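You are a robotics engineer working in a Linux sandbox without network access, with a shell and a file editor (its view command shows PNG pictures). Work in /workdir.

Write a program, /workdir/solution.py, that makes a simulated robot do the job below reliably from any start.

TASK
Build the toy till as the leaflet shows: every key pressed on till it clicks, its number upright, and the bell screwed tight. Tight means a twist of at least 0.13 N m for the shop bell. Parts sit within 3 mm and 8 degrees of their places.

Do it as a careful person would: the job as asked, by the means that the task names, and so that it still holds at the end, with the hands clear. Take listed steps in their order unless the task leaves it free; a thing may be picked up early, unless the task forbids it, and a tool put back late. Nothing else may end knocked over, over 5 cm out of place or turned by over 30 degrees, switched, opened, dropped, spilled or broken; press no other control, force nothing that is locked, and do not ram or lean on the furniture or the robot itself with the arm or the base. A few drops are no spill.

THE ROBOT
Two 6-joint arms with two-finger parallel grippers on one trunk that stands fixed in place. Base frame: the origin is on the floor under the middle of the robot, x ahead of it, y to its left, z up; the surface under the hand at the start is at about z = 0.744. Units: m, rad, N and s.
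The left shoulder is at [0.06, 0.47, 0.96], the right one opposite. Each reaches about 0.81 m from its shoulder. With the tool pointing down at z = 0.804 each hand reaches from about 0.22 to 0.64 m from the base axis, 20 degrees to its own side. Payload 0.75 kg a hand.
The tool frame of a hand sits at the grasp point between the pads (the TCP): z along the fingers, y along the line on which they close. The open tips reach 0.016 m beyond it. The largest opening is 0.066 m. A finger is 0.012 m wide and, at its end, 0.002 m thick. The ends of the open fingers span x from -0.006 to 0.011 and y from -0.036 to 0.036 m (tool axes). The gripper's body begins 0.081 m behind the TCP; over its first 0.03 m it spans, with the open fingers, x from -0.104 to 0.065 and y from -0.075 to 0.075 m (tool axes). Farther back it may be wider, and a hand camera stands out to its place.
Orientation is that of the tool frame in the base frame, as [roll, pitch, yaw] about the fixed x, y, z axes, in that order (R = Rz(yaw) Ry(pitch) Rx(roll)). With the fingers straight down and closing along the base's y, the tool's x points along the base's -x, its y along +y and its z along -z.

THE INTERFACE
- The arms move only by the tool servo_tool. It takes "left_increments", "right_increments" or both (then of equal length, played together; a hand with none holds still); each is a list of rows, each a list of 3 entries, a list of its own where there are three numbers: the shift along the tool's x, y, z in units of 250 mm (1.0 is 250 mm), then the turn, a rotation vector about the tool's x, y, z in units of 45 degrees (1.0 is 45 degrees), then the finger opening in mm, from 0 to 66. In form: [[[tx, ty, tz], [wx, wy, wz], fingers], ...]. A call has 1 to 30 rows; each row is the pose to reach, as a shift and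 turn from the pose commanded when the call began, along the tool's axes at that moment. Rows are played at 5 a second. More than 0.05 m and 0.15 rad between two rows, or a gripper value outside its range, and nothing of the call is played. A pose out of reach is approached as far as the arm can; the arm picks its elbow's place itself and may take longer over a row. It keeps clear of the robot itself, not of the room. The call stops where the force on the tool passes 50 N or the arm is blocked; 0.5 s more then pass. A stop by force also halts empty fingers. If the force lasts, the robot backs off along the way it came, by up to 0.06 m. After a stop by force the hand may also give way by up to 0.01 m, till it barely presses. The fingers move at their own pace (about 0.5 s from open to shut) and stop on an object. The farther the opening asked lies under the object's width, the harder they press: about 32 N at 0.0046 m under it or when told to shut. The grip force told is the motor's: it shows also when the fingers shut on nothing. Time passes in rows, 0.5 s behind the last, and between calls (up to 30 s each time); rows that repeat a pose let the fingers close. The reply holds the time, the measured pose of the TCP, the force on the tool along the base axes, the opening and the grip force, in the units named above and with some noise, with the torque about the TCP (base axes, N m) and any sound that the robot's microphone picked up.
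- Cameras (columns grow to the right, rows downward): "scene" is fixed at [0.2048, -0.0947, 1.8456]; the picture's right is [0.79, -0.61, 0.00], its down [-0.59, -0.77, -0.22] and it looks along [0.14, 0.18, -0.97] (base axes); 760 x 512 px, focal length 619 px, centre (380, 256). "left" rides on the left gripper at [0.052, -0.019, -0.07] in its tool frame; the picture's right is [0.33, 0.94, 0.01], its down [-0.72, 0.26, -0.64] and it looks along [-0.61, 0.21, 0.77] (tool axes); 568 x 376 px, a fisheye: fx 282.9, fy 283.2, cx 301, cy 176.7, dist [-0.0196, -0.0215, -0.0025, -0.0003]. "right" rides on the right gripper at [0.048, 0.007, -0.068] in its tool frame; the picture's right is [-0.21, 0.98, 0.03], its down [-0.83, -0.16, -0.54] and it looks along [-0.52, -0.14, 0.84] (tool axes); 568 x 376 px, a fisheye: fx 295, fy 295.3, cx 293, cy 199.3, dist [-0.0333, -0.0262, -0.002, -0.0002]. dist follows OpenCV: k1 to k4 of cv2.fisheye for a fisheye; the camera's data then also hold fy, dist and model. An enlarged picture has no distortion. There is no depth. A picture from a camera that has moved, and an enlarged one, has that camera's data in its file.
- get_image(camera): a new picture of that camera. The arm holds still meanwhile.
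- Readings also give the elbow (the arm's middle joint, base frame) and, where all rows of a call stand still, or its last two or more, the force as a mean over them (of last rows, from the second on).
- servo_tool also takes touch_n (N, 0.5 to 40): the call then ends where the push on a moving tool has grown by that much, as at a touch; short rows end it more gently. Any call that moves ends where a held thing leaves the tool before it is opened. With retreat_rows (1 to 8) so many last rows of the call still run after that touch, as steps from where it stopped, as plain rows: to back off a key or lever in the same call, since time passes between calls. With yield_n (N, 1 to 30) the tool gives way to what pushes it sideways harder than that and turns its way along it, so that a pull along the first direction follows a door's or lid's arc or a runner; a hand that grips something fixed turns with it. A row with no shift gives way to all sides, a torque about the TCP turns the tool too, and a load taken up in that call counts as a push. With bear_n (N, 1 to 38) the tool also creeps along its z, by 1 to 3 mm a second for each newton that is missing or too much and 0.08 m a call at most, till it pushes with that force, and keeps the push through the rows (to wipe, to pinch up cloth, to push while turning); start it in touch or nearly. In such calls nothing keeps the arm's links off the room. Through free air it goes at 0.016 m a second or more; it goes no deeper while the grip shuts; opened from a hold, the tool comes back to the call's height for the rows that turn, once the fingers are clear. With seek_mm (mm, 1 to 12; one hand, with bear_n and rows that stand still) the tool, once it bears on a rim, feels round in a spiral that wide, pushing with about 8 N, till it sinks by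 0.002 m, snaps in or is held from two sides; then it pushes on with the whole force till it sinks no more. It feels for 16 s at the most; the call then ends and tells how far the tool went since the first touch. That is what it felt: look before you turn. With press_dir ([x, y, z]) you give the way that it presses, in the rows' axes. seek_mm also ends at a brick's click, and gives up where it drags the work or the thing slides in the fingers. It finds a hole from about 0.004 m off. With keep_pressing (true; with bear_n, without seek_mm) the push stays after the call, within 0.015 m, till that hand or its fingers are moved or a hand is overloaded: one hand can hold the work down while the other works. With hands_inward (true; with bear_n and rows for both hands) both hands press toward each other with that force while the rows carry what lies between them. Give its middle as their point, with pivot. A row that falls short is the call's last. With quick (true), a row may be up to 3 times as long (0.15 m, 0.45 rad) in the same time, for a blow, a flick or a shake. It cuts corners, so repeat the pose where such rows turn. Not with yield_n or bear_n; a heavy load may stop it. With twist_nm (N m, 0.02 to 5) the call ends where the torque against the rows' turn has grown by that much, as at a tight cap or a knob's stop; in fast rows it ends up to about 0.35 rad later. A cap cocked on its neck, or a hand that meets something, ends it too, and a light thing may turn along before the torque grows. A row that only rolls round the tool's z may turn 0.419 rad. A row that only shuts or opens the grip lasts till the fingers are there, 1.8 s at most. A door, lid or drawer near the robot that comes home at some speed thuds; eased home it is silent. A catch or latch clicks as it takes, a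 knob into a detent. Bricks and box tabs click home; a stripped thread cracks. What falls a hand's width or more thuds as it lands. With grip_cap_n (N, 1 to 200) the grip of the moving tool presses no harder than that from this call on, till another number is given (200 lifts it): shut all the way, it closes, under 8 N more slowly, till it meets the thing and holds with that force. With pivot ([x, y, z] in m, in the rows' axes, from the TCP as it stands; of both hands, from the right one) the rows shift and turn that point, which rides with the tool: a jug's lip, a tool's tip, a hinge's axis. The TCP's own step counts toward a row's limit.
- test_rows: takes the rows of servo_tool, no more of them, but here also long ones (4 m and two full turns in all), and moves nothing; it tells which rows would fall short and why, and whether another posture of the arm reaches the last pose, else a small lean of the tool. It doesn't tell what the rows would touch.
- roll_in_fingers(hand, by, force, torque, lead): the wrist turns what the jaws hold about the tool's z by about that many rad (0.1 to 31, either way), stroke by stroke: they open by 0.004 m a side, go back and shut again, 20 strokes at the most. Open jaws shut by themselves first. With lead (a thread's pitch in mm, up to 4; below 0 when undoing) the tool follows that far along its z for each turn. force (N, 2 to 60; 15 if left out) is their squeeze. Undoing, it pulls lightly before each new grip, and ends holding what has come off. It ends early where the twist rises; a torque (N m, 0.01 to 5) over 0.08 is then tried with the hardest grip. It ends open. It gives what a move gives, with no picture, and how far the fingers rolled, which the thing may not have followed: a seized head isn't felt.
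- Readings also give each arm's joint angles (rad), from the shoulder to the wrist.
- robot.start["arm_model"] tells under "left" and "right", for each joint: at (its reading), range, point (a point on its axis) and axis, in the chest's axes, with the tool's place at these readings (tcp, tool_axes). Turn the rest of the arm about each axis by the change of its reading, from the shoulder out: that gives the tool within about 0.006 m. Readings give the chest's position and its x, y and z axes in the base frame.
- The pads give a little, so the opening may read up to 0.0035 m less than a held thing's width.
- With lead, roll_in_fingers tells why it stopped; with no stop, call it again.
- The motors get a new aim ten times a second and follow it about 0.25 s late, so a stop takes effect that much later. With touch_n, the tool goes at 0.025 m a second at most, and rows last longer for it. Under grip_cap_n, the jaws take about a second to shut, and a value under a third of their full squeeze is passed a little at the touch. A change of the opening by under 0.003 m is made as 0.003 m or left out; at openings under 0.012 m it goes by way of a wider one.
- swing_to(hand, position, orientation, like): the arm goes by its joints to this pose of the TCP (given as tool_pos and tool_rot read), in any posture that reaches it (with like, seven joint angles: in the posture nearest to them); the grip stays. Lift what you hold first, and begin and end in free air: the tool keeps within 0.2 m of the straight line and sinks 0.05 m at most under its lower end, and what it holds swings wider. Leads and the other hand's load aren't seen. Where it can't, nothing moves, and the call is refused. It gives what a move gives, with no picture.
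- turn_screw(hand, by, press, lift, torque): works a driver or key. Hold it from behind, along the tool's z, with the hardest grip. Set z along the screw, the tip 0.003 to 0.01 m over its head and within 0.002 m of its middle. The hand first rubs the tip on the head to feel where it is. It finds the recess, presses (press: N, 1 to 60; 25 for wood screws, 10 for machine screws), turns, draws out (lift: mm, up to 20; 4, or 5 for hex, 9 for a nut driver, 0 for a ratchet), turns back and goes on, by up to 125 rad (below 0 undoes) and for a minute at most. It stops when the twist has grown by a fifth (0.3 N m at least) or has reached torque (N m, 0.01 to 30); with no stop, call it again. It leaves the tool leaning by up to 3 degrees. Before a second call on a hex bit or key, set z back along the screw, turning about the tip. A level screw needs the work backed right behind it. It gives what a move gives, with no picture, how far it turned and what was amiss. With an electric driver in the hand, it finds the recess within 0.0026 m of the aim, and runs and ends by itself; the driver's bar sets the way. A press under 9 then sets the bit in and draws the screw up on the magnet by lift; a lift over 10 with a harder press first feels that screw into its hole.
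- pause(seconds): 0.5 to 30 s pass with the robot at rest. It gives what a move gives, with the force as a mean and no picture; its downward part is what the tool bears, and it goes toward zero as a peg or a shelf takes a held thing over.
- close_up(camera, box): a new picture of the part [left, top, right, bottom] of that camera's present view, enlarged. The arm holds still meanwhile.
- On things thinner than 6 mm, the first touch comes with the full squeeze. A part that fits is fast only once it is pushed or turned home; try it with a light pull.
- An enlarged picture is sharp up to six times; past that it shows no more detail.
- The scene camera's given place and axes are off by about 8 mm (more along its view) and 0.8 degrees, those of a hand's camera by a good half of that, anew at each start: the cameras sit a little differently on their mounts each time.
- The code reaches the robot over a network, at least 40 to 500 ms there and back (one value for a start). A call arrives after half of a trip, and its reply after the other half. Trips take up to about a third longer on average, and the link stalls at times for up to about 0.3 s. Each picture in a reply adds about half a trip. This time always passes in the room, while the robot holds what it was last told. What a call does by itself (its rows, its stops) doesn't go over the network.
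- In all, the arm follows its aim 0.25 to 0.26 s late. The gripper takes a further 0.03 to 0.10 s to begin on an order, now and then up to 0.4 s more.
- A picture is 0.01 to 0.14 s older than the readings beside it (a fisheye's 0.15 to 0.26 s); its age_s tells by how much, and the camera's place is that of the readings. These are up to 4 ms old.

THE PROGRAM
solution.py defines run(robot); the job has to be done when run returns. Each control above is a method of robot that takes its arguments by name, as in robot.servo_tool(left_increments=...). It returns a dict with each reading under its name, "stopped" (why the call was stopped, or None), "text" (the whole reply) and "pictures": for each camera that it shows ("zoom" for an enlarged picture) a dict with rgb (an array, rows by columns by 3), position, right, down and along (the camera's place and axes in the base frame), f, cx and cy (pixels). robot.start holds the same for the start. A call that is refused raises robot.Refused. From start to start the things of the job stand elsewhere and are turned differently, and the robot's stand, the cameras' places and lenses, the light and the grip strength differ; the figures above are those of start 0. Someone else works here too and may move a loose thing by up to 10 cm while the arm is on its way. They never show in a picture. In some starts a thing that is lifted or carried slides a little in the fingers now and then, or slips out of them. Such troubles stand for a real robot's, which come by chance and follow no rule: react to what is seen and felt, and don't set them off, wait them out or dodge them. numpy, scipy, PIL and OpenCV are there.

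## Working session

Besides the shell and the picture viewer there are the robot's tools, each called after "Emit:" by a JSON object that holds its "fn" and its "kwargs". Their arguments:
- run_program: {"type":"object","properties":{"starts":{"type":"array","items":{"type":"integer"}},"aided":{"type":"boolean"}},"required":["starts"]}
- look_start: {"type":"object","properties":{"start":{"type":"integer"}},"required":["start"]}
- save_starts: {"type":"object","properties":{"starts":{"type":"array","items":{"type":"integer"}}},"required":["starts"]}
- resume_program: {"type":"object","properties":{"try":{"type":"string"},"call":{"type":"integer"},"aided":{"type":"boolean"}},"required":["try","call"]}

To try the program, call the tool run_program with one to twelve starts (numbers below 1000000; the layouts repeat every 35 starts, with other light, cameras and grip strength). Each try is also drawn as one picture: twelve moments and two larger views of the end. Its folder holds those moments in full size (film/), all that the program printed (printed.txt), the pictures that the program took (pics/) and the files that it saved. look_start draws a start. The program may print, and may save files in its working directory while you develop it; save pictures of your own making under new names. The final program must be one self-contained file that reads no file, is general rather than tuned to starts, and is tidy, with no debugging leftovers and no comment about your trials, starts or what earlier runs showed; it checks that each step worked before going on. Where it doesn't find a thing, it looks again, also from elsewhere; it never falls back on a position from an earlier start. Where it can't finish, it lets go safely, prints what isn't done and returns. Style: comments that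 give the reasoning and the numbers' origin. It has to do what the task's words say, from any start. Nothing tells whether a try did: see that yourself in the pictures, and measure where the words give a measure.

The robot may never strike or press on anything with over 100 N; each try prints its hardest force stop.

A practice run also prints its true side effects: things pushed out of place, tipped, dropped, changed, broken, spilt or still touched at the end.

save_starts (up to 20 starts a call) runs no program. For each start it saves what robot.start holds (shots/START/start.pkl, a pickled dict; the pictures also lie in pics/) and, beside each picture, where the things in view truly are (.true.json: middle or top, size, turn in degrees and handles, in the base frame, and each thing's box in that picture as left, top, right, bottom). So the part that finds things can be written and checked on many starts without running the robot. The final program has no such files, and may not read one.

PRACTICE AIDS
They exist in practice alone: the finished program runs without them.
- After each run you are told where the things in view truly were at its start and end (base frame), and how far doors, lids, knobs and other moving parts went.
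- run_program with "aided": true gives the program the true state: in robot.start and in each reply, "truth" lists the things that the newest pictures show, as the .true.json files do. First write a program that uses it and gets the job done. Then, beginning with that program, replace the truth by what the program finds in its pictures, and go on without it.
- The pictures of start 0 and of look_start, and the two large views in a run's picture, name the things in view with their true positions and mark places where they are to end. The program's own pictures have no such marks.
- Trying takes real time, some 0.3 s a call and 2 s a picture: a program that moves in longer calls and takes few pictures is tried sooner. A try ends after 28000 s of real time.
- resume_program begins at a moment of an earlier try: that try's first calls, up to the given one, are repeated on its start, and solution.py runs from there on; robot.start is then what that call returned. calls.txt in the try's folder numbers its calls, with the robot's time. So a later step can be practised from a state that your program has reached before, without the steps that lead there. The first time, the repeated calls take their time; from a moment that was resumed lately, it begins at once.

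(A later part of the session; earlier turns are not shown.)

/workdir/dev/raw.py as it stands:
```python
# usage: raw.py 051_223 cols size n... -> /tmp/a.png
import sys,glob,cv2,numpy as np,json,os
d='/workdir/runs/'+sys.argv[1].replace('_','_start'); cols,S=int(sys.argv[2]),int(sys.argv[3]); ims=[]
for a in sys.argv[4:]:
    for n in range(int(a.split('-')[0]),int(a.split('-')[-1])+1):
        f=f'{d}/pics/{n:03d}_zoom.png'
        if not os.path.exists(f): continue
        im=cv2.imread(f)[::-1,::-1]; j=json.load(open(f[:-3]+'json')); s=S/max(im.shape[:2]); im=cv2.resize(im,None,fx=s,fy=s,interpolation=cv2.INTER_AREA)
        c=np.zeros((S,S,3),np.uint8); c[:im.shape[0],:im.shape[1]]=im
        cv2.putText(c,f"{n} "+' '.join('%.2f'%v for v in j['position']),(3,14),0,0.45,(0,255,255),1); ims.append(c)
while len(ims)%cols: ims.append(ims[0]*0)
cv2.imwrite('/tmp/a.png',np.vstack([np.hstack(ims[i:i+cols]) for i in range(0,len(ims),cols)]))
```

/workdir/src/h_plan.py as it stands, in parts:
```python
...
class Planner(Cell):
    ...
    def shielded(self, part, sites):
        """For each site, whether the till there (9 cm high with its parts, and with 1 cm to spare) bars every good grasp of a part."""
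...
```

Emit:
{"fn": "run_program", "kwargs": {"starts": [258,243,241,260,239,240,242,226]}}

```text
start 258: the program ran to its end; ended at 1542 s after 945 calls; force stops 1, the hardest at 50 N; side effects: none; picture: runs/054_start258/film.png
truly, at the start (base frame, m): till body middle [0.532, -0.012, 0.776], turned 98.0 degrees; cash insert middle [0.557, 0.322, 0.752], turned -65.0 degrees; display post middle [0.619, -0.271, 0.769], turned -12.0 degrees; price display middle [0.38, -0.153, 0.756], turned -38.0 degrees; paper roll middle [0.351, -0.017, 0.751], turned 26.0 degrees; gold play coin middle [0.331, -0.272, 0.756], turned 93.0 degrees; silver play coin middle [0.336, -0.373, 0.754], turned 93.0 degrees; brown play coin middle [0.334, -0.324, 0.752], turned 93.0 degrees; number five key middle [0.259, 0.219, 0.742], turned -158.0 degrees; number seven key middle [0.57, 0.166, 0.742], turned -130.0 degrees; number two key middle [0.306, 0.062, 0.742], turned 40.0 degrees; number nine key middle [0.401, 0.348, 0.742], turned 16.0 degrees; number one key middle [0.254, 0.376, 0.742], turned 138.0 degrees; number zero key middle [0.424, 0.223, 0.742], turned -72.0 degrees; number eight key middle [0.293, 0.242, 0.742], turned 93.0 degrees; number three key middle [0.353, 0.286, 0.742], turned -94.0 degrees
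truly, at the end (base frame, m): till body middle [0.368, 0.018, 0.776], turned -165.0 degrees; cash insert middle [0.359, 0.054, 0.759], turned -165.0 degrees; display post middle [0.434, -0.031, 0.824], turned 15.0 degrees; price display middle [0.434, -0.031, 0.867], turned -165.0 degrees; paper roll middle [0.303, -0.058, 0.809], turned 15.0 degrees; gold play coin middle [0.284, 0.0, 0.806], turned -165.0 degrees; silver play coin middle [0.276, 0.03, 0.804], turned -165.0 degrees; brown play coin middle [0.268, 0.062, 0.802], turned -165.0 degrees; number five key middle [0.412, 0.054, 0.796], turned -165.0 degrees; number seven key middle [0.459, 0.027, 0.796], turned -165.0 degrees; number two key middle [0.402, 0.091, 0.796], turned -165.0 degrees; number nine key middle [0.385, 0.006, 0.796], turned -165.0 degrees; number one key middle [0.439, 0.101, 0.796], turned -165.0 degrees; number zero key middle [0.325, 0.07, 0.796], turned -165.0 degrees; number eight key middle [0.422, 0.017, 0.796], turned -165.0 degrees; number three key middle [0.364, 0.081, 0.796], turned -164.0 degrees
bell: tightened with 0.24 N m
The till is built.
real 1113 s, cpu 69 s, 454 MB

start 243: the program ran to its end; ended at 1187 s after 951 calls; force stops 0; side effects: none; picture: runs/054_start243/film.png
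truly, at the start (base frame, m): till body middle [0.466, 0.087, 0.777], turned 94.0 degrees; cash insert middle [0.522, 0.347, 0.756], turned -93.0 degrees; display post middle [0.613, -0.192, 0.771], turned -172.0 degrees; price display middle [0.254, -0.227, 0.759], turned -162.0 degrees; paper roll middle [0.329, -0.349, 0.755], turned 147.0 degrees; gold play coin middle [0.344, -0.163, 0.76], turned 81.0 degrees; silver play coin middle [0.332, -0.25, 0.758], turned 82.0 degrees; brown play coin middle [0.338, -0.208, 0.756], turned 82.0 degrees; number five key middle [0.728, 0.328, 0.747], turned -77.0 degrees; number seven key middle [0.244, 0.439, 0.747], turned 145.0 degrees; number two key middle [0.341, 0.13, 0.747], turned -12.0 degrees; number nine key middle [0.573, 0.222, 0.747], turned 109.0 degrees; number one key middle [0.231, 0.172, 0.747], turned -5.0 degrees; number zero key middle [0.374, 0.238, 0.747], turned 133.0 degrees; number eight key middle [0.246, 0.491, 0.747], turned -64.0 degrees; number three key middle [0.422, 0.323, 0.747], turned -95.0 degrees
truly, at the end (base frame, m): till body middle [0.364, 0.035, 0.777], turned 178.0 degrees; cash insert middle [0.366, 0.069, 0.762], turned 177.0 degrees; display post middle [0.407, -0.023, 0.819], turned 178.0 degrees; price display middle [0.408, -0.022, 0.857], turned 178.0 degrees; paper roll middle [0.289, -0.01, 0.806], turned -2.0 degrees; gold play coin middle [0.29, 0.042, 0.803], turned 177.0 degrees; silver play coin middle [0.29, 0.071, 0.801], turned 177.0 degrees; brown play coin middle [0.29, 0.098, 0.8], turned 178.0 degrees; number five key middle [0.41, 0.054, 0.794], turned 178.0 degrees; number seven key middle [0.442, 0.019, 0.794], turned 177.0 degrees; number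 two key middle [0.411, 0.088, 0.794], turned 178.0 degrees; number nine key middle [0.375, 0.022, 0.794], turned 178.0 degrees; number one key middle [0.445, 0.087, 0.794], turned 178.0 degrees; number zero key middle [0.341, 0.091, 0.794], turned 178.0 degrees; number eight key middle [0.409, 0.021, 0.794], turned 178.0 degrees; number three key middle [0.377, 0.09, 0.794], turned 178.0 degrees
bell: tightened with 0.20 N m
The till is built.
real 1230 s, cpu 66 s, 493 MB

start 241: the program ran to its end; ended at 1361 s after 995 calls; force stops 0; side effects: none; picture: runs/054_start241/film.png
truly, at the start (base frame, m): till body middle [0.448, -0.123, 0.78], turned 153.0 degrees; cash insert middle [0.653, 0.194, 0.756], turned 6.0 degrees; display post middle [0.467, -0.266, 0.773], turned 115.0 degrees; price display middle [0.551, -0.473, 0.76], turned -120.0 degrees; paper roll middle [0.357, -0.315, 0.755], turned -94.0 degrees; gold play coin middle [0.405, -0.459, 0.76], turned 110.0 degrees; silver play coin middle [0.439, -0.552, 0.758], turned 110.0 degrees; brown play coin middle [0.422, -0.507, 0.756], turned 110.0 degrees; number five key middle [0.497, 0.14, 0.746], turned 160.0 degrees; number seven key middle [0.365, 0.209, 0.746], turned 87.0 degrees; number two key middle [0.333, 0.143, 0.746], turned 11.0 degrees; number nine key middle [0.378, 0.057, 0.746], turned -65.0 degrees; number one key middle [0.522, 0.025, 0.746], turned 24.0 degrees; number zero key middle [0.309, 0.333, 0.746], turned -54.0 degrees; number eight key middle [0.512, 0.337, 0.746], turned 145.0 degrees; number three key middle [0.451, 0.017, 0.746], turned -126.0 degrees
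truly, at the end (base frame, m): till body middle [0.38, -0.006, 0.78], turned 179.0 degrees; cash insert middle [0.381, 0.031, 0.763], turned 179.0 degrees; display post middle [0.43, -0.07, 0.827], turned 89.0 degrees; price display middle [0.43, -0.069, 0.869], turned 180.0 degrees; paper roll middle [0.297, -0.06, 0.812], turned -1.0 degrees; gold play coin middle [0.295, -0.001, 0.809], turned -2.0 degrees; silver play coin middle [0.295, 0.031, 0.807], turned -1.0 degrees; brown play coin middle [0.297, 0.063, 0.805], turned -1.0 degrees; number five key middle [0.431, 0.016, 0.799], turned 179.0 degrees; number seven key middle [0.468, -0.022, 0.799], turned 179.0 degrees; number two key middle [0.431, 0.054, 0.799], turned 179.0 degrees; number nine key middle [0.392, -0.021, 0.799], turned 179.0 degrees; number one key middle [0.469, 0.054, 0.799], turned 179.0 degrees; number zero key middle [0.353, 0.055, 0.799], turned 179.0 degrees; number eight key middle [0.43, -0.021, 0.799], turned 179.0 degrees; number three key middle [0.393, 0.055, 0.799], turned 179.0 degrees
the left arm was stopped: stopped in row 6 (left hand): the held thing left the tool; the commanded pose is now the measured one
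bell: tightened with 0.28 N m
The till is built.
real 1075 s, cpu 81 s, 391 MB

start 260: the program ran to its end; ended at 1217 s after 923 calls; force stops 0; side effects: none; picture: runs/054_start260/film.png
truly, at the start (base frame, m): till body middle [0.538, -0.064, 0.77], turned -112.0 degrees; cash insert middle [0.595, 0.354, 0.749], turned -6.0 degrees; display post middle [0.685, 0.13, 0.764], turned -42.0 degrees; price display middle [0.746, -0.362, 0.752], turned -41.0 degrees; paper roll middle [0.437, -0.243, 0.748], turned 163.0 degrees; gold play coin middle [0.438, -0.432, 0.753], turned 78.0 degrees; silver play coin middle [0.456, -0.345, 0.751], turned 78.0 degrees; brown play coin middle [0.447, -0.389, 0.749], turned 78.0 degrees; number five key middle [0.324, 0.007, 0.741], turned -133.0 degrees; number seven key middle [0.406, 0.366, 0.741], turned -31.0 degrees; number two key middle [0.435, 0.241, 0.741], turned -71.0 degrees; number nine key middle [0.401, 0.212, 0.741], turned 80.0 degrees; number one key middle [0.425, 0.02, 0.741], turned 128.0 degrees; number zero key middle [0.586, 0.125, 0.741], turned 141.0 degrees; number eight key middle [0.39, 0.054, 0.741], turned 18.0 degrees; number three key middle [0.655, 0.207, 0.741], turned -116.0 degrees
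truly, at the end (base frame, m): till body middle [0.391, -0.008, 0.77], turned -151.0 degrees; cash insert middle [0.376, 0.022, 0.755], turned -151.0 degrees; display post middle [0.458, -0.035, 0.812], turned -61.0 degrees; price display middle [0.458, -0.035, 0.85], turned -151.0 degrees; paper roll middle [0.351, -0.086, 0.799], turned -151.0 degrees; gold play coin middle [0.323, -0.042, 0.796], turned 28.0 degrees; silver play coin middle [0.311, -0.016, 0.794], turned 29.0 degrees; brown play coin middle [0.297, 0.009, 0.792], turned 29.0 degrees; number five key middle [0.421, 0.032, 0.788], turned -151.0 degrees; number seven key middle [0.467, 0.019, 0.788], turned -151.0 degrees; number two key middle [0.404, 0.062, 0.788], turned -151.0 degrees; number nine key middle [0.408, -0.014, 0.788], turned -151.0 degrees; number one key middle [0.434, 0.078, 0.788], turned -151.0 degrees; number zero key middle [0.344, 0.028, 0.788], turned -151.0 degrees; number eight key middle [0.437, 0.003, 0.788], turned -152.0 degrees; number three key middle [0.375, 0.045, 0.788], turned -151.0 degrees
bell: tightened with 0.28 N m
The till is built.
real 981 s, cpu 70 s, 412 MB

start 239: the program ran to its end; ended at 1391 s after 1020 calls; force stops 0; side effects: none; picture: runs/054_start239/film.png
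truly, at the start (base frame, m): till body middle [0.561, -0.237, 0.776], turned -88.0 degrees; cash insert middle [0.586, 0.0, 0.753], turned 12.0 degrees; display post middle [0.623, -0.601, 0.77], turned -79.0 degrees; price display middle [0.336, -0.361, 0.756], turned -152.0 degrees; paper roll middle [0.364, -0.272, 0.751], turned 143.0 degrees; gold play coin middle [0.354, -0.54, 0.757], turned 76.0 degrees; silver play coin middle [0.378, -0.442, 0.755], turned 76.0 degrees; brown play coin middle [0.365, -0.492, 0.753], turned 76.0 degrees; number five key middle [0.423, 0.063, 0.743], turned 25.0 degrees; number seven key middle [0.404, -0.214, 0.743], turned 60.0 degrees; number two key middle [0.427, -0.33, 0.743], turned -64.0 degrees; number nine key middle [0.359, -0.162, 0.743], turned -20.0 degrees; number one key middle [0.377, 0.215, 0.743], turned 118.0 degrees; number zero key middle [0.315, -0.108, 0.743], turned 46.0 degrees; number eight key middle [0.532, 0.179, 0.743], turned -147.0 degrees; number three key middle [0.404, -0.037, 0.743], turned -66.0 degrees
truly, at the end (base frame, m): till body middle [0.398, -0.068, 0.776], turned -165.0 degrees; cash insert middle [0.389, -0.031, 0.759], turned -165.0 degrees; display post middle [0.464, -0.117, 0.825], turned -75.0 degrees; price display middle [0.464, -0.117, 0.867], turned -165.0 degrees; paper roll middle [0.332, -0.142, 0.809], turned -165.0 degrees; gold play coin middle [0.315, -0.086, 0.806], turned 14.0 degrees; silver play coin middle [0.306, -0.054, 0.804], turned -165.0 degrees; brown play coin middle [0.298, -0.023, 0.802], turned -165.0 degrees; number five key middle [0.442, -0.032, 0.796], turned -166.0 degrees; number seven key middle [0.489, -0.059, 0.796], turned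 -165.0 degrees; number two key middle [0.432, 0.006, 0.796], turned -165.0 degrees; number nine key middle [0.414, -0.079, 0.796], turned -165.0 degrees; number one key middle [0.469, 0.015, 0.796], turned -166.0 degrees; number zero key middle [0.355, -0.015, 0.796], turned -165.0 degrees; number eight key middle [0.452, -0.069, 0.796], turned -165.0 degrees; number three key middle [0.394, -0.004, 0.796], turned -165.0 degrees
bell: tightened with 0.23 N m
The till is built.
real 1098 s, cpu 80 s, 457 MB

start 240: the program ran to its end; ended at 1254 s after 970 calls; force stops 0; side effects: none; picture: runs/054_start240/film.png
truly, at the start (base frame, m): till body middle [0.424, -0.052, 0.786], turned -118.0 degrees; cash insert middle [0.471, 0.27, 0.765], turned -90.0 degrees; display post middle [0.453, -0.401, 0.78], turned 70.0 degrees; price display middle [0.439, -0.496, 0.768], turned -51.0 degrees; paper roll middle [0.276, -0.023, 0.764], turned 148.0 degrees; gold play coin middle [0.273, -0.342, 0.769], turned -100.0 degrees; silver play coin middle [0.288, -0.253, 0.767], turned -100.0 degrees; brown play coin middle [0.28, -0.299, 0.765], turned 80.0 degrees; number five key middle [0.266, 0.171, 0.756], turned 126.0 degrees; number seven key middle [0.346, 0.13, 0.756], turned 87.0 degrees; number two key middle [0.232, 0.147, 0.756], turned 28.0 degrees; number nine key middle [0.347, 0.24, 0.756], turned 109.0 degrees; number one key middle [0.627, 0.339, 0.756], turned 64.0 degrees; number zero key middle [0.41, 0.375, 0.756], turned 23.0 degrees; number eight key middle [0.675, 0.16, 0.756], turned 142.0 degrees; number three key middle [0.274, 0.112, 0.756], turned -68.0 degrees
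truly, at the end (base frame, m): till body middle [0.355, -0.02, 0.786], turned 172.0 degrees; cash insert middle [0.36, 0.014, 0.771], turned 172.0 degrees; display post middle [0.393, -0.083, 0.829], turned 83.0 degrees; price display middle [0.394, -0.083, 0.867], turned 173.0 degrees; paper roll middle [0.274, -0.06, 0.816], turned 173.0 degrees; gold play coin middle [0.281, -0.007, 0.813], turned -8.0 degrees; silver play coin middle [0.283, 0.023, 0.811], turned -7.0 degrees; brown play coin middle [0.288, 0.051, 0.809], turned 172.0 degrees; number five key middle [0.403, -0.005, 0.804], turned 172.0 degrees; number seven key middle [0.433, -0.044, 0.804], turned 173.0 degrees; number two key middle [0.408, 0.029, 0.804], turned 172.0 degrees; number nine key middle [0.365, -0.035, 0.804], turned 172.0 degrees; number one key middle [0.442, 0.024, 0.804], turned 173.0 degrees; number zero key middle [0.338, 0.038, 0.804], turned 172.0 degrees; number eight key middle [0.399, -0.039, 0.804], turned 172.0 degrees; number three key middle [0.374, 0.033, 0.804], turned 172.0 degrees
bell: tightened with 0.21 N m
The till is built.
real 1011 s, cpu 72 s, 466 MB

start 242: the program ran to its end; ended at 1823 s after 1015 calls; force stops 0; side effects: none; picture: runs/054_start242/film.png
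truly, at the start (base frame, m): till body middle [0.464, 0.059, 0.775], turned -9.0 degrees; cash insert middle [0.438, 0.402, 0.753], turned -95.0 degrees; display post middle [0.285, -0.031, 0.769], turned 60.0 degrees; price display middle [0.41, -0.361, 0.756], turned -15.0 degrees; paper roll middle [0.618, -0.177, 0.751], turned -63.0 degrees; gold play coin middle [0.299, -0.21, 0.757], turned 102.0 degrees; silver play coin middle [0.278, -0.115, 0.754], turned 102.0 degrees; brown play coin middle [0.289, -0.164, 0.752], turned 102.0 degrees; number five key middle [0.325, 0.203, 0.743], turned 134.0 degrees; number seven key middle [0.262, 0.396, 0.743], turned -97.0 degrees; number two key middle [0.467, 0.294, 0.743], turned -106.0 degrees; number nine key middle [0.509, 0.194, 0.743], turned -123.0 degrees; number one key middle [0.282, 0.033, 0.743], turned 79.0 degrees; number zero key middle [0.253, 0.107, 0.743], turned 129.0 degrees; number eight key middle [0.524, 0.538, 0.743], turned 8.0 degrees; number three key middle [0.583, 0.33, 0.743], turned 80.0 degrees
truly, at the end (base frame, m): till body middle [0.364, 0.059, 0.775], turned 178.0 degrees; cash insert middle [0.366, 0.096, 0.759], turned 178.0 degrees; display post middle [0.411, -0.005, 0.822], turned -2.0 degrees; price display middle [0.411, -0.004, 0.863], turned 178.0 degrees; paper roll middle [0.281, 0.008, 0.807], turned 178.0 degrees; gold play coin middle [0.28, 0.067, 0.804], turned 177.0 degrees; silver play coin middle [0.282, 0.098, 0.802], turned -2.0 degrees; brown play coin middle [0.284, 0.129, 0.8], turned -2.0 degrees; number five key middle [0.414, 0.08, 0.795], turned 178.0 degrees; number seven key middle [0.45, 0.041, 0.795], turned 178.0 degrees; number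 two key middle [0.416, 0.117, 0.795], turned 178.0 degrees; number nine key middle [0.376, 0.044, 0.795], turned 178.0 degrees; number one key middle [0.453, 0.115, 0.795], turned 178.0 degrees; number zero key middle [0.339, 0.12, 0.795], turned 178.0 degrees; number eight key middle [0.413, 0.042, 0.795], turned 177.0 degrees; number three key middle [0.379, 0.118, 0.795], turned 178.0 degrees
bell: tightened with 0.22 N m
The till is built.
real 1270 s, cpu 79 s, 495 MB

start 226: the program ran to its end; ended at 1470 s after 1080 calls; force stops 0; side effects: none; picture: runs/054_start226/film.png
truly, at the start (base frame, m): till body middle [0.496, -0.05, 0.771], turned -95.0 degrees; cash insert middle [0.471, 0.229, 0.749], turned -94.0 degrees; display post middle [0.27, -0.45, 0.765], turned -110.0 degrees; price display middle [0.433, -0.345, 0.752], turned 0.0 degrees; paper roll middle [0.32, -0.225, 0.748], turned 179.0 degrees; gold play coin middle [0.331, -0.453, 0.753], turned 109.0 degrees; silver play coin middle [0.295, -0.363, 0.751], turned -68.0 degrees; brown play coin middle [0.314, -0.409, 0.749], turned 112.0 degrees; number five key middle [0.336, 0.152, 0.739], turned -160.0 degrees; number seven key middle [0.278, 0.209, 0.739], turned 12.0 degrees; number two key middle [0.282, 0.123, 0.739], turned -161.0 degrees; number nine key middle [0.564, 0.18, 0.739], turned -86.0 degrees; number one key middle [0.308, 0.267, 0.739], turned 155.0 degrees; number zero key middle [0.317, -0.15, 0.739], turned 115.0 degrees; number eight key middle [0.531, 0.334, 0.739], turned 25.0 degrees; number three key middle [0.436, 0.385, 0.739], turned 38.0 degrees
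truly, at the end (base frame, m): till body middle [0.378, -0.002, 0.771], turned -165.0 degrees; cash insert middle [0.369, 0.033, 0.755], turned -165.0 degrees; display post middle [0.441, -0.049, 0.818], turned -165.0 degrees; price display middle [0.441, -0.049, 0.859], turned -165.0 degrees; paper roll middle [0.315, -0.074, 0.803], turned -165.0 degrees; gold play coin middle [0.297, -0.019, 0.8], turned 15.0 degrees; silver play coin middle [0.289, 0.011, 0.798], turned 14.0 degrees; brown play coin middle [0.281, 0.041, 0.796], turned 14.0 degrees; number five key middle [0.42, 0.033, 0.791], turned -165.0 degrees; number seven key middle [0.465, 0.006, 0.791], turned -165.0 degrees; number two key middle [0.41, 0.068, 0.791], turned -165.0 degrees; number nine key middle [0.393, -0.013, 0.791], turned -166.0 degrees; number one key middle [0.446, 0.078, 0.791], turned -165.0 degrees; number zero key middle [0.337, 0.049, 0.791], turned -166.0 degrees; number eight key middle [0.429, -0.003, 0.791], turned -165.0 degrees; number three key middle [0.374, 0.059, 0.791], turned -165.0 degrees
the fingers shut to 0.0 mm on the bell
bell: tightened with 0.20 N m
The till is built.
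real 1160 s, cpu 93 s, 455 MB
```

```bash
cd /workdir
grep -B4 -A5 -h -E "TROUBLE|force on the tool" runs/054_*/notes.txt | grep -v -e judge -e CHECKP | cut -c1-150
cat > /tmp/t.py <<'EOF'
import sys,glob,cv2,numpy as np
ims=[]
for d in sorted(glob.glob(f'/workdir/runs/{sys.argv[1]}*')):
    f=sorted(glob.glob(d+'/film/*.png')); a,b=cv2.imread(f[0]),cv2.imread(f[-1])
    c=cv2.resize(cv2.absdiff(a,b)[:,25:-25].clip(0,85)*3,(354,240),interpolation=cv2.INTER_AREA); cv2.putText(c,d[-3:],(4,230),0,0.55,(0,255,255),1); ims.append(c)
cv2.imwrite('/tmp/a.png',np.vstack([np.hstack(ims[i:i+4]) for i in range(0,len(ims),4)]))
EOF
cp /tmp/t.py dev/diffs.py; python3 dev/diffs.py 054_
```

```text
#431 524s see_again bell 0.26 [-0.21 -1.7 0.19 3.2 -107 -45.1]
#433 528s steer 0 [-0.02 0.91 -0.38]
#434 529s grip bell 0 34.9 25.8
#434 529s TROUBLE the fingers shut to 0.0 mm on the bell 
#438 535s find_till_again 0.98 <377.2 -1.8 730.8 y-165.7 t0.3>
#440 538s see_again bell 0 [-0.86 2.2 2.5 -46.4 -188 -10.4]
#443 541s identify [0.23 -0 0.75] 0.06 bell 0
#444 541s identify [0.44 -0.19 0.75] 0.03 bell 0
#445 541s identify [0.51 0.03 0.75] 0.05 bell 0
--
#352 428s see_again drawer 0.97 [-0.54 -2.7 0 0 0 -1]
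#354 431s steer 0 [-0.41 0.15 -0.89]
#355 432s grip drawer 54 54.3 30
#356 434s   REPLY servo_tool [stopped in row 6 (left hand): the held thing left the tool; the commanded pose is now the measured one]
#356 434s TROUBLE the left arm was stopped: stopped in row 6 (left hand): the held thing left the tool; the commanded pose is now the measured one 
#361 442s find_till_again 0.98 <378.1 -2.0 738.6 y-179.7 t0.3>
#364 445s identify [0.59 0.2 0.75] 0.18 drawer 0.83
#364 445s find drawer 0.83 <594.0 190.7 738.3 y-60.5 t0.0>
--
#323 485s see_till 0.96 [-0.56 0.05 -0.76 7.8 7.4 -1.9]
#325 489s steer 0 [-0.32 -0.65 -1.8]
#326 491s grip till 9.4 9.3 32.8
#327 494s   REPLY servo_tool [stopped in row 11 (right hand): the force on the tool passed its limit at 50 N (the readings are from after the stop); t
#335 516s see_till 0.93 [4.4 4 -0.43 5.2 0.33 0.96]
#335 516s plan drawer left 0.1 0.87 <550.8 315.9 766.8 y-154.2 t172.5> None
#342 528s see_again drawer 0.94 [-0.11 -0.35 0 0 0 -0.59]
```

View /tmp/a.png

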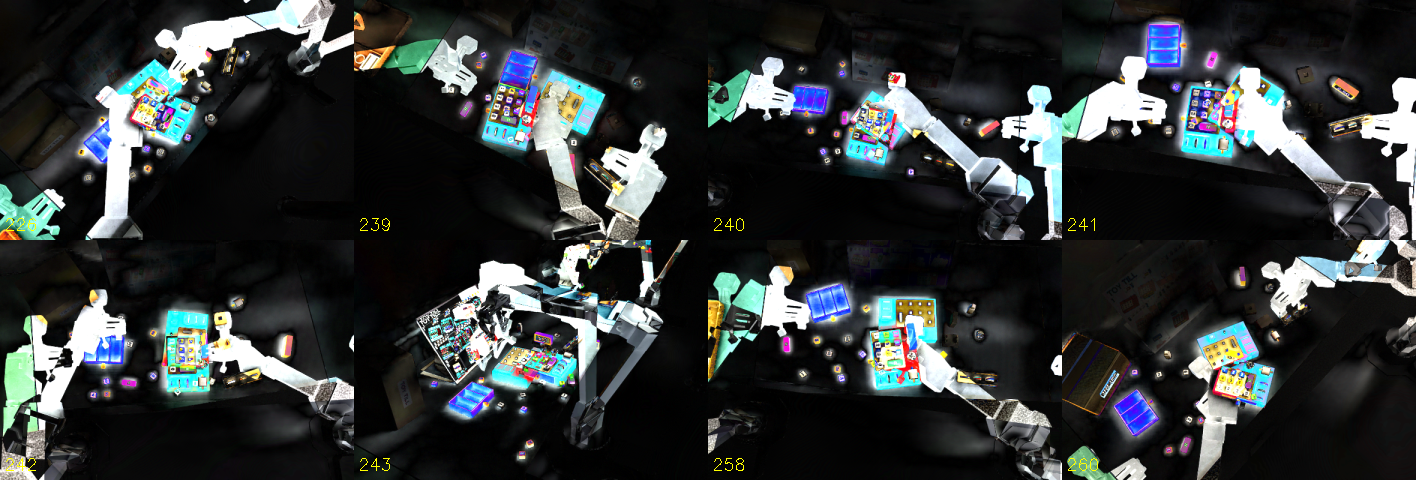

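```bash
cd /workdir && cat > /tmp/t.py <<'EOF'
import sys,glob,cv2,numpy as np
ims=[]
for r in ('054_start243','047_start138','054_start260','051_start225','045_start120'):
    f=sorted(glob.glob(f'/workdir/runs/{r}/film/*.png')); a,b=[cv2.imread(x,0) for x in (f[3],f[-1])]
    c=np.dstack([b,b,a])[:300,25:525].copy(); cv2.putText(c,r,(4,290),0,0.55,(0,255,255),1); ims.append(c)
ims.append(ims[0]*0)
cv2.imwrite('/tmp/a.png',np.vstack([np.hstack(ims[i:i+3]) for i in range(0,len(ims),3)]))
EOF
python3 /tmp/t.py; grep -h -A7 "plan 5 " runs/054_start243/notes.txt | grep -v judge | cut -c1-140;  grep -h -A7 "plan 4 " runs/054_start260/notes.txt | grep -v judge| cut -c1-140
```

```text
#616 750s plan 5 left 10.7 13.2 <713.6 324.3 753.5 y12.9 t150.0> None
#619 756s see_again 5 0.74 [0.22 0.52 0 0 0 -3.6]
#542 699s plan 4 left 10.9 14.9 <722.7 287.2 749.3 y-39.0 t142.5> None
#546 707s see_again 4 0.95 [0.02 0.62 0 0 0 3.7]
#548 710s steer 0 [0.63 1.6 -1.2]
#549 712s grip 4 18.9 19.6 33.1
#551 714s see_held 4 0.82 18.9 [0.79 0.28 0.4 -2.2 0.95 -1.7]
#551 714s CHECKPOINT held 4
#556 722s see_till 0.97 [-0.43 -0.89 -1.8 -4.7 2.6 0.19]
```

View /tmp/a.png

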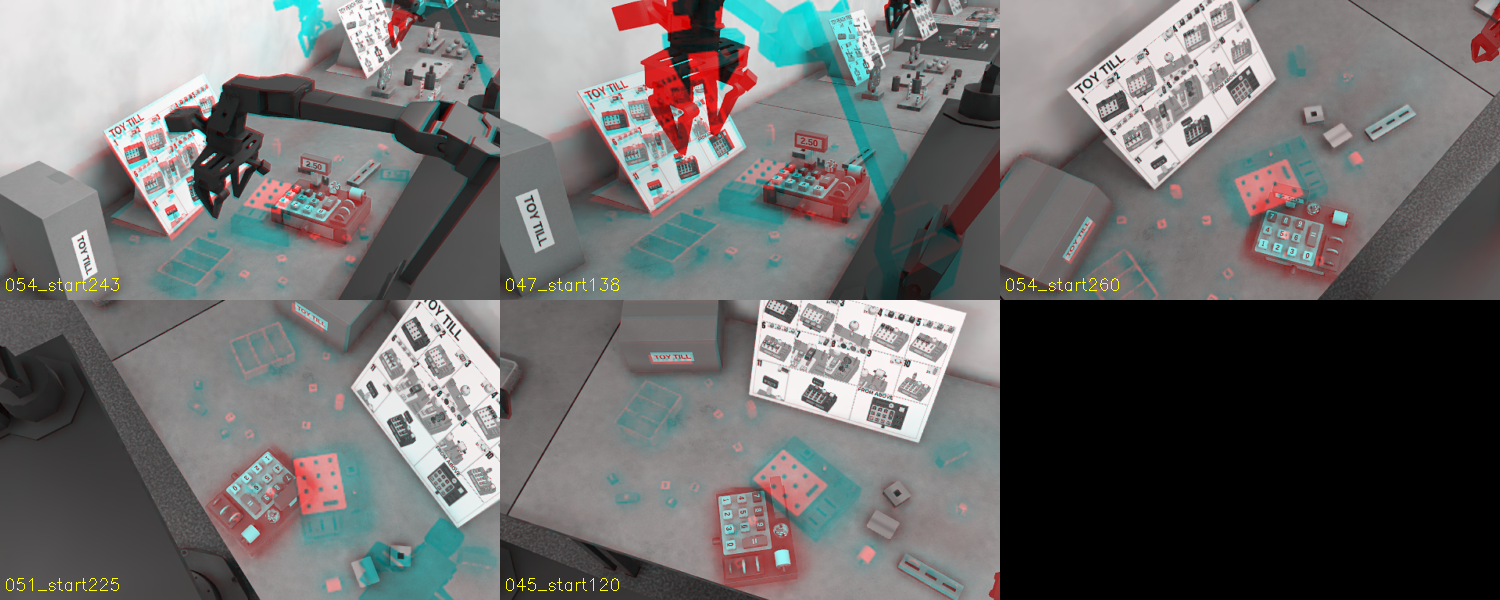

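```bash
cd /workdir && python3 dev/final.py && cp solution.py old/final_055.py && grep -c -E "note\(|checkpoint" solution.py; md5sum solution.py
```

```text
2389 lines; longest 146
0
2a9e061d9ea6f9ef20c002dcca447b51  solution.py
```

Emit:
{"fn": "run_program", "kwargs": {"starts": [227,228,229,230,231,232,233,234]}}

```text
start 227: the program ran to its end; ended at 1279 s after 990 calls; force stops 0; side effects: none; picture: runs/055_start227/film.png
truly, at the start (base frame, m): till body middle [0.509, -0.105, 0.782], turned -90.0 degrees; cash insert middle [0.51, 0.212, 0.759], turned -103.0 degrees; display post middle [0.552, -0.364, 0.775], turned 120.0 degrees; price display middle [0.551, -0.488, 0.762], turned -84.0 degrees; paper roll middle [0.431, -0.417, 0.758], turned -95.0 degrees; gold play coin middle [0.304, -0.44, 0.763], turned 70.0 degrees; silver play coin middle [0.337, -0.348, 0.761], turned 70.0 degrees; brown play coin middle [0.32, -0.395, 0.759], turned 70.0 degrees; number five key middle [0.588, 0.059, 0.749], turned 92.0 degrees; number seven key middle [0.345, 0.292, 0.749], turned 43.0 degrees; number two key middle [0.341, -0.015, 0.749], turned -57.0 degrees; number nine key middle [0.634, 0.147, 0.749], turned 99.0 degrees; number one key middle [0.337, 0.251, 0.749], turned -22.0 degrees; number zero key middle [0.401, 0.109, 0.749], turned -24.0 degrees; number eight key middle [0.333, 0.16, 0.749], turned -103.0 degrees; number three key middle [0.434, 0.066, 0.749], turned -173.0 degrees
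truly, at the end (base frame, m): till body middle [0.374, -0.026, 0.782], turned -164.0 degrees; cash insert middle [0.366, 0.01, 0.765], turned -164.0 degrees; display post middle [0.439, -0.073, 0.828], turned -164.0 degrees; price display middle [0.439, -0.072, 0.87], turned -164.0 degrees; paper roll middle [0.31, -0.099, 0.814], turned 16.0 degrees; gold play coin middle [0.293, -0.044, 0.811], turned -164.0 degrees; silver play coin middle [0.285, -0.014, 0.809], turned -165.0 degrees; brown play coin middle [0.277, 0.016, 0.807], turned -164.0 degrees; number five key middle [0.416, 0.01, 0.801], turned -165.0 degrees; number seven key middle [0.462, -0.016, 0.801], turned -165.0 degrees; number two key middle [0.406, 0.046, 0.801], turned -165.0 degrees; number nine key middle [0.39, -0.036, 0.801], turned -165.0 degrees; number one key middle [0.442, 0.056, 0.801], turned -165.0 degrees; number zero key middle [0.332, 0.025, 0.801], turned -165.0 degrees; number eight key middle [0.426, -0.026, 0.801], turned -164.0 degrees; number three key middle [0.37, 0.036, 0.801], turned -165.0 degrees
something lies where the key 5 was to be set down
bell: tightened with 0.21 N m
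The till is built.

start 228: the program ran to its end; ended at 1053 s after 791 calls; force stops 0; side effects: none; picture: runs/055_start228/film.png
truly, at the start (base frame, m): till body middle [0.509, -0.029, 0.777], turned -88.0 degrees; cash insert middle [0.438, 0.267, 0.755], turned -94.0 degrees; display post middle [0.427, -0.484, 0.771], turned 149.0 degrees; price display middle [0.693, -0.403, 0.758], turned 133.0 degrees; paper roll middle [0.349, -0.129, 0.754], turned 6.0 degrees; gold play coin middle [0.393, -0.344, 0.759], turned 87.0 degrees; silver play coin middle [0.398, -0.249, 0.757], turned 87.0 degrees; brown play coin middle [0.395, -0.298, 0.755], turned 87.0 degrees; number five key middle [0.673, 0.171, 0.745], turned 48.0 degrees; number seven key middle [0.353, 0.115, 0.745], turned -155.0 degrees; number two key middle [0.264, 0.257, 0.745], turned 157.0 degrees; number nine key middle [0.266, 0.099, 0.745], turned -179.0 degrees; number one key middle [0.233, 0.315, 0.745], turned -167.0 degrees; number zero key middle [0.412, -0.179, 0.745], turned -52.0 degrees; number eight key middle [0.343, -0.043, 0.745], turned 58.0 degrees; number three key middle [0.32, 0.049, 0.745], turned -18.0 degrees
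truly, at the end (base frame, m): till body middle [0.373, -0.042, 0.777], turned -165.0 degrees; cash insert middle [0.365, -0.007, 0.761], turned -165.0 degrees; display post middle [0.427, -0.484, 0.771], turned 149.0 degrees; price display middle [0.693, -0.403, 0.758], turned 133.0 degrees; paper roll middle [0.306, -0.31, 0.754], turned 31.0 degrees; gold play coin middle [0.393, -0.344, 0.759], turned 87.0 degrees; silver play coin middle [0.398, -0.249, 0.757], turned 87.0 degrees; brown play coin middle [0.395, -0.298, 0.755], turned 87.0 degrees; number five key middle [0.673, 0.171, 0.745], turned 48.0 degrees; number seven key middle [0.308, 0.215, 0.745], turned 150.0 degrees; number two key middle [0.264, 0.257, 0.745], turned 157.0 degrees; number nine key middle [0.327, -0.229, 0.745], turned -150.0 degrees; number one key middle [0.233, 0.315, 0.745], turned -167.0 degrees; number zero key middle [0.281, -0.252, 0.745], turned 30.0 degrees; number eight key middle [0.395, -0.548, 0.745], turned -119.0 degrees; number three key middle [0.33, 0.336, 0.745], turned 120.0 degrees
the drawer is not seen in its seat
the drawer is not to be found
the drawer is not to be found
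the drawer is not to be found
the drawer is not to be found
the drawer is not to be found
Stopped: the drawer is not to be found. Not done: drawer, bell, key 7, key 8, key 9, key 4, key 5, key 6, key 1, key 2, key 3, key 0, key total, brown coin, silver coin, gold coin, roll, post, display

start 229: the program ran to its end; ended at 1563 s after 1099 calls; force stops 0; side effects: none; picture: runs/055_start229/film.png
truly, at the start (base frame, m): till body middle [0.565, 0.046, 0.775], turned -82.0 degrees; cash insert middle [0.513, 0.314, 0.754], turned 142.0 degrees; display post middle [0.516, -0.35, 0.769], turned 84.0 degrees; price display middle [0.693, -0.311, 0.757], turned -30.0 degrees; paper roll middle [0.613, -0.141, 0.753], turned -162.0 degrees; gold play coin middle [0.477, -0.43, 0.758], turned 108.0 degrees; silver play coin middle [0.451, -0.347, 0.756], turned 108.0 degrees; brown play coin middle [0.465, -0.389, 0.754], turned 108.0 degrees; number five key middle [0.425, 0.042, 0.745], turned -62.0 degrees; number seven key middle [0.308, 0.121, 0.745], turned 14.0 degrees; number two key middle [0.44, 0.15, 0.745], turned -18.0 degrees; number nine key middle [0.256, 0.341, 0.745], turned -43.0 degrees; number one key middle [0.399, -0.061, 0.745], turned 107.0 degrees; number zero key middle [0.366, 0.389, 0.745], turned -75.0 degrees; number eight key middle [0.464, 0.203, 0.745], turned -137.0 degrees; number three key middle [0.397, 0.344, 0.745], turned -160.0 degrees
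truly, at the end (base frame, m): till body middle [0.399, -0.009, 0.775], turned -152.0 degrees; cash insert middle [0.384, 0.02, 0.76], turned -152.0 degrees; display post middle [0.465, -0.036, 0.816], turned 118.0 degrees; price display middle [0.465, -0.036, 0.853], turned -152.0 degrees; paper roll middle [0.358, -0.085, 0.803], turned -152.0 degrees; gold play coin middle [0.332, -0.04, 0.801], turned -152.0 degrees; silver play coin middle [0.319, -0.015, 0.798], turned -152.0 degrees; brown play coin middle [0.306, 0.009, 0.797], turned -152.0 degrees; number five key middle [0.429, 0.031, 0.792], turned -152.0 degrees; number seven key middle [0.474, 0.017, 0.792], turned -152.0 degrees; number two key middle [0.413, 0.06, 0.792], turned -151.0 degrees; number nine key middle [0.415, -0.015, 0.792], turned -152.0 degrees; number one key middle [0.442, 0.076, 0.792], turned -152.0 degrees; number zero key middle [0.352, 0.027, 0.792], turned -152.0 degrees; number eight key middle [0.444, 0.001, 0.792], turned -152.0 degrees; number three key middle [0.383, 0.044, 0.792], turned -152.0 degrees
bell: tightened with 0.26 N m
The till is built.

start 230: the program ran to its end; ended at 1598 s after 1073 calls; force stops 0; side effects: none; picture: runs/055_start230/film.png
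truly, at the start (base frame, m): till body middle [0.5, -0.171, 0.789], turned -93.0 degrees; cash insert middle [0.615, 0.228, 0.766], turned 81.0 degrees; display post middle [0.261, -0.382, 0.783], turned -166.0 degrees; price display middle [0.47, -0.559, 0.769], turned -67.0 degrees; paper roll middle [0.238, -0.153, 0.764], turned -118.0 degrees; gold play coin middle [0.326, -0.386, 0.77], turned 72.0 degrees; silver play coin middle [0.294, -0.482, 0.768], turned 72.0 degrees; brown play coin middle [0.31, -0.435, 0.765], turned 72.0 degrees; number five key middle [0.367, -0.079, 0.755], turned 140.0 degrees; number seven key middle [0.319, -0.032, 0.755], turned -46.0 degrees; number two key middle [0.437, 0.241, 0.755], turned 73.0 degrees; number nine key middle [0.281, 0.03, 0.755], turned 108.0 degrees; number one key middle [0.518, 0.007, 0.755], turned -25.0 degrees; number zero key middle [0.334, -0.217, 0.755], turned 23.0 degrees; number eight key middle [0.56, 0.038, 0.755], turned -138.0 degrees; number three key middle [0.424, 0.023, 0.755], turned -17.0 degrees
truly, at the end (base frame, m): till body middle [0.354, -0.041, 0.789], turned -180.0 degrees; cash insert middle [0.355, -0.003, 0.772], turned 180.0 degrees; display post middle [0.406, -0.106, 0.837], turned -179.0 degrees; price display middle [0.406, -0.106, 0.88], turned -179.0 degrees; paper roll middle [0.271, -0.098, 0.822], turned 0.0 degrees; gold play coin middle [0.27, -0.037, 0.819], turned -180.0 degrees; silver play coin middle [0.269, -0.006, 0.817], turned -180.0 degrees; brown play coin middle [0.269, 0.026, 0.815], turned -179.0 degrees; number five key middle [0.406, -0.017, 0.809], turned -179.0 degrees; number seven key middle [0.444, -0.056, 0.809], turned 180.0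 degrees; number two key middle [0.405, 0.021, 0.809], turned -179.0 degrees; number nine key middle [0.367, -0.056, 0.809], turned -180.0 degrees; number one key middle [0.444, 0.022, 0.809], turned -179.0 degrees; number zero key middle [0.326, 0.021, 0.809], turned -179.0 degrees; number eight key middle [0.406, -0.056, 0.809], turned -179.0 degrees; number three key middle [0.367, 0.021, 0.809], turned -179.0 degrees
bell: tightened with 0.22 N m
The till is built.

start 231: the program ran to its end; ended at 1220 s after 931 calls; force stops 0; side effects: none; picture: runs/055_start231/film.png
truly, at the start (base frame, m): till body middle [0.57, 0.018, 0.773], turned 84.0 degrees; cash insert middle [0.591, 0.424, 0.749], turned 112.0 degrees; display post middle [0.414, -0.369, 0.767], turned 59.0 degrees; price display middle [0.589, -0.311, 0.753], turned 151.0 degrees; paper roll middle [0.345, 0.065, 0.748], turned 79.0 degrees; gold play coin middle [0.395, -0.158, 0.754], turned 99.0 degrees; silver play coin middle [0.412, -0.258, 0.751], turned 99.0 degrees; brown play coin middle [0.404, -0.209, 0.749], turned 99.0 degrees; number five key middle [0.327, 0.228, 0.739], turned 92.0 degrees; number seven key middle [0.439, 0.218, 0.739], turned -109.0 degrees; number two key middle [0.647, 0.184, 0.739], turned -35.0 degrees; number nine key middle [0.33, 0.134, 0.739], turned 104.0 degrees; number one key middle [0.403, 0.054, 0.739], turned 20.0 degrees; number zero key middle [0.415, 0.348, 0.739], turned 91.0 degrees; number eight key middle [0.673, 0.28, 0.739], turned -144.0 degrees; number three key middle [0.477, 0.201, 0.739], turned 154.0 degrees
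truly, at the end (base frame, m): till body middle [0.426, 0.016, 0.773], turned 173.0 degrees; cash insert middle [0.431, 0.054, 0.756], turned 173.0 degrees; display post middle [0.414, -0.369, 0.767], turned 59.0 degrees; price display middle [0.589, -0.311, 0.753], turned 151.0 degrees; paper roll middle [0.329, -0.15, 0.748], turned 1.0 degrees; gold play coin middle [0.395, -0.158, 0.754], turned 99.0 degrees; silver play coin middle [0.412, -0.258, 0.751], turned 99.0 degrees; brown play coin middle [0.404, -0.209, 0.749], turned 99.0 degrees; number five key middle [0.48, 0.034, 0.793], turned 173.0 degrees; number seven key middle [0.514, -0.01, 0.793], turned 173.0 degrees; number two key middle [0.485, 0.072, 0.793], turned 173.0 degrees; number nine key middle [0.437, 0.0, 0.793], turned 174.0 degrees; number one key middle [0.524, 0.068, 0.793], turned 173.0 degrees; number zero key middle [0.405, 0.082, 0.793], turned 173.0 degrees; number eight key middle [0.475, -0.005, 0.793], turned 174.0 degrees; number three key middle [0.446, 0.077, 0.793], turned 173.0 degrees
bell: tightened with 0.24 N m
no hand can take the brown coin from where it lies
no hand can take the brown coin from where it lies
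no hand can take the brown coin from where it lies
no hand can take the brown coin from where it lies
no hand can take the brown coin from where it lies
Stopped: no hand can take the brown coin from where it lies. Not done: brown coin, silver coin, gold coin, roll, post, display

start 232: the program ran to its end; ended at 1677 s after 1036 calls; force stops 0; side effects: none; picture: runs/055_start232/film.png
truly, at the start (base frame, m): till body middle [0.454, -0.077, 0.777], turned -176.0 degrees; cash insert middle [0.513, 0.311, 0.757], turned 10.0 degrees; display post middle [0.205, -0.135, 0.772], turned -154.0 degrees; price display middle [0.451, -0.368, 0.76], turned 86.0 degrees; paper roll middle [0.259, -0.24, 0.756], turned 91.0 degrees; gold play coin middle [0.35, -0.413, 0.76], turned 94.0 degrees; silver play coin middle [0.344, -0.327, 0.759], turned 97.0 degrees; brown play coin middle [0.347, -0.371, 0.757], turned 94.0 degrees; number five key middle [0.262, 0.359, 0.748], turned 174.0 degrees; number seven key middle [0.257, 0.292, 0.748], turned 4.0 degrees; number two key middle [0.301, 0.055, 0.748], turned 64.0 degrees; number nine key middle [0.3, -0.106, 0.748], turned 45.0 degrees; number one key middle [0.28, 0.192, 0.748], turned 130.0 degrees; number zero key middle [0.525, 0.11, 0.748], turned -103.0 degrees; number eight key middle [0.262, -0.03, 0.748], turned 141.0 degrees; number three key middle [0.217, 0.133, 0.748], turned 79.0 degrees
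truly, at the end (base frame, m): till body middle [0.395, -0.025, 0.777], turned -165.0 degrees; cash insert middle [0.388, 0.007, 0.762], turned -165.0 degrees; display post middle [0.452, -0.067, 0.819], turned 105.0 degrees; price display middle [0.453, -0.067, 0.856], turned -165.0 degrees; paper roll middle [0.339, -0.09, 0.806], turned 15.0 degrees; gold play coin middle [0.324, -0.04, 0.803], turned 14.0 degrees; silver play coin middle [0.315, -0.013, 0.801], turned -165.0 degrees; brown play coin middle [0.309, 0.014, 0.799], turned -166.0 degrees; number five key middle [0.433, 0.006, 0.795], turned -165.0 degrees; number seven key middle [0.474, -0.018, 0.795], turned -165.0 degrees; number two key middle [0.425, 0.038, 0.795], turned -165.0 degrees; number nine key middle [0.409, -0.035, 0.795], turned -165.0 degrees; number one key middle [0.457, 0.047, 0.795], turned -165.0 degrees; number zero key middle [0.358, 0.021, 0.795], turned -165.0 degrees; number eight key middle [0.441, -0.026, 0.795], turned -166.0 degrees; number three key middle [0.392, 0.03, 0.795], turned -165.0 degrees
bell: tightened with 0.22 N m
the fingers shut to 22.0 mm on the key 8
the fingers shut to 22.1 mm on the key 8
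the fingers shut to 22.3 mm on the key 8
the fingers shut to 22.1 mm on the key 8
the fingers shut to 22.0 mm on the key 8
the fingers shut to 22.3 mm on the key 8
The till is built.

start 233: the program ran to its end; ended at 1569 s after 1108 calls; force stops 0; side effects: none; picture: runs/055_start233/film.png
truly, at the start (base frame, m): till body middle [0.481, -0.156, 0.784], turned -88.0 degrees; cash insert middle [0.581, 0.194, 0.762], turned 107.0 degrees; display post middle [0.316, -0.305, 0.778], turned 166.0 degrees; price display middle [0.51, -0.588, 0.765], turned -145.0 degrees; paper roll middle [0.271, -0.417, 0.761], turned 155.0 degrees; gold play coin middle [0.369, -0.357, 0.766], turned 84.0 degrees; silver play coin middle [0.36, -0.45, 0.764], turned 84.0 degrees; brown play coin middle [0.364, -0.404, 0.762], turned 84.0 degrees; number five key middle [0.271, 0.162, 0.753], turned 101.0 degrees; number seven key middle [0.32, -0.006, 0.753], turned -88.0 degrees; number two key middle [0.505, 0.327, 0.753], turned -45.0 degrees; number nine key middle [0.294, 0.219, 0.753], turned -148.0 degrees; number one key middle [0.329, -0.123, 0.753], turned 179.0 degrees; number zero key middle [0.339, 0.129, 0.753], turned 8.0 degrees; number eight key middle [0.272, 0.309, 0.753], turned -24.0 degrees; number three key middle [0.397, 0.077, 0.753], turned 144.0 degrees
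truly, at the end (base frame, m): till body middle [0.359, -0.008, 0.784], turned -166.0 degrees; cash insert middle [0.352, 0.026, 0.768], turned -166.0 degrees; display post middle [0.421, -0.054, 0.829], turned -166.0 degrees; price display middle [0.421, -0.054, 0.869], turned -166.0 degrees; paper roll middle [0.296, -0.078, 0.815], turned 14.0 degrees; gold play coin middle [0.282, -0.024, 0.812], turned -166.0 degrees; silver play coin middle [0.273, 0.005, 0.81], turned -165.0 degrees; brown play coin middle [0.266, 0.034, 0.808], turned -166.0 degrees; number five key middle [0.4, 0.025, 0.803], turned -166.0 degrees; number seven key middle [0.444, -0.001, 0.803], turned -166.0 degrees; number two key middle [0.392, 0.059, 0.803], turned -166.0 degrees; number nine key middle [0.374, -0.019, 0.803], turned -166.0 degrees; number one key middle [0.426, 0.068, 0.803], turned -166.0 degrees; number zero key middle [0.32, 0.041, 0.803], turned -166.0 degrees; number eight key middle [0.409, -0.01, 0.803], turned -166.0 degrees; number three key middle [0.357, 0.051, 0.803], turned -166.0 degrees
bell: tightened with 0.21 N m
The till is built.

start 234: the program ran to its end; ended at 1451 s after 915 calls; force stops 0; side effects: none; picture: runs/055_start234/film.png
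truly, at the start (base frame, m): till body middle [0.459, -0.013, 0.772], turned 86.0 degrees; cash insert middle [0.494, 0.391, 0.751], turned 29.0 degrees; display post middle [0.491, -0.309, 0.767], turned -139.0 degrees; price display middle [0.47, -0.367, 0.754], turned 8.0 degrees; paper roll middle [0.287, -0.382, 0.75], turned 104.0 degrees; gold play coin middle [0.29, -0.238, 0.755], turned 92.0 degrees; silver play coin middle [0.287, -0.147, 0.753], turned 92.0 degrees; brown play coin middle [0.289, -0.193, 0.751], turned 92.0 degrees; number five key middle [0.27, 0.01, 0.742], turned -96.0 degrees; number seven key middle [0.415, 0.192, 0.742], turned 106.0 degrees; number two key middle [0.306, 0.057, 0.742], turned 41.0 degrees; number nine key middle [0.348, -0.003, 0.742], turned -124.0 degrees; number one key middle [0.297, 0.421, 0.742], turned -39.0 degrees; number zero key middle [0.508, 0.136, 0.742], turned 129.0 degrees; number eight key middle [0.577, 0.15, 0.742], turned 139.0 degrees; number three key middle [0.302, 0.369, 0.742], turned 76.0 degrees
truly, at the end (base frame, m): till body middle [0.354, -0.005, 0.772], turned -179.0 degrees; cash insert middle [0.355, 0.029, 0.757], turned -179.0 degrees; display post middle [0.402, -0.062, 0.816], turned 91.0 degrees; price display middle [0.402, -0.062, 0.854], turned -179.0 degrees; paper roll middle [0.28, -0.056, 0.802], turned -179.0 degrees; gold play coin middle [0.278, -0.003, 0.799], turned -179.0 degrees; silver play coin middle [0.278, 0.027, 0.797], turned -180.0 degrees; brown play coin middle [0.276, 0.056, 0.796], turned -180.0 degrees; number five key middle [0.4, 0.017, 0.79], turned -179.0 degrees; number seven key middle [0.436, -0.018, 0.79], turned -179.0 degrees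; number two key middle [0.4, 0.051, 0.79], turned -179.0 degrees; number nine key middle [0.366, -0.018, 0.79], turned -179.0 degrees; number one key middle [0.435, 0.052, 0.79], turned -179.0 degrees; number zero key middle [0.329, 0.051, 0.79], turned -180.0 degrees; number eight key middle [0.401, -0.018, 0.79], turned -179.0 degrees; number three key middle [0.365, 0.051, 0.79], turned -179.0 degrees
bell: tightened with 0.21 N m
the key 4 is not on its stem
The till is built.
```

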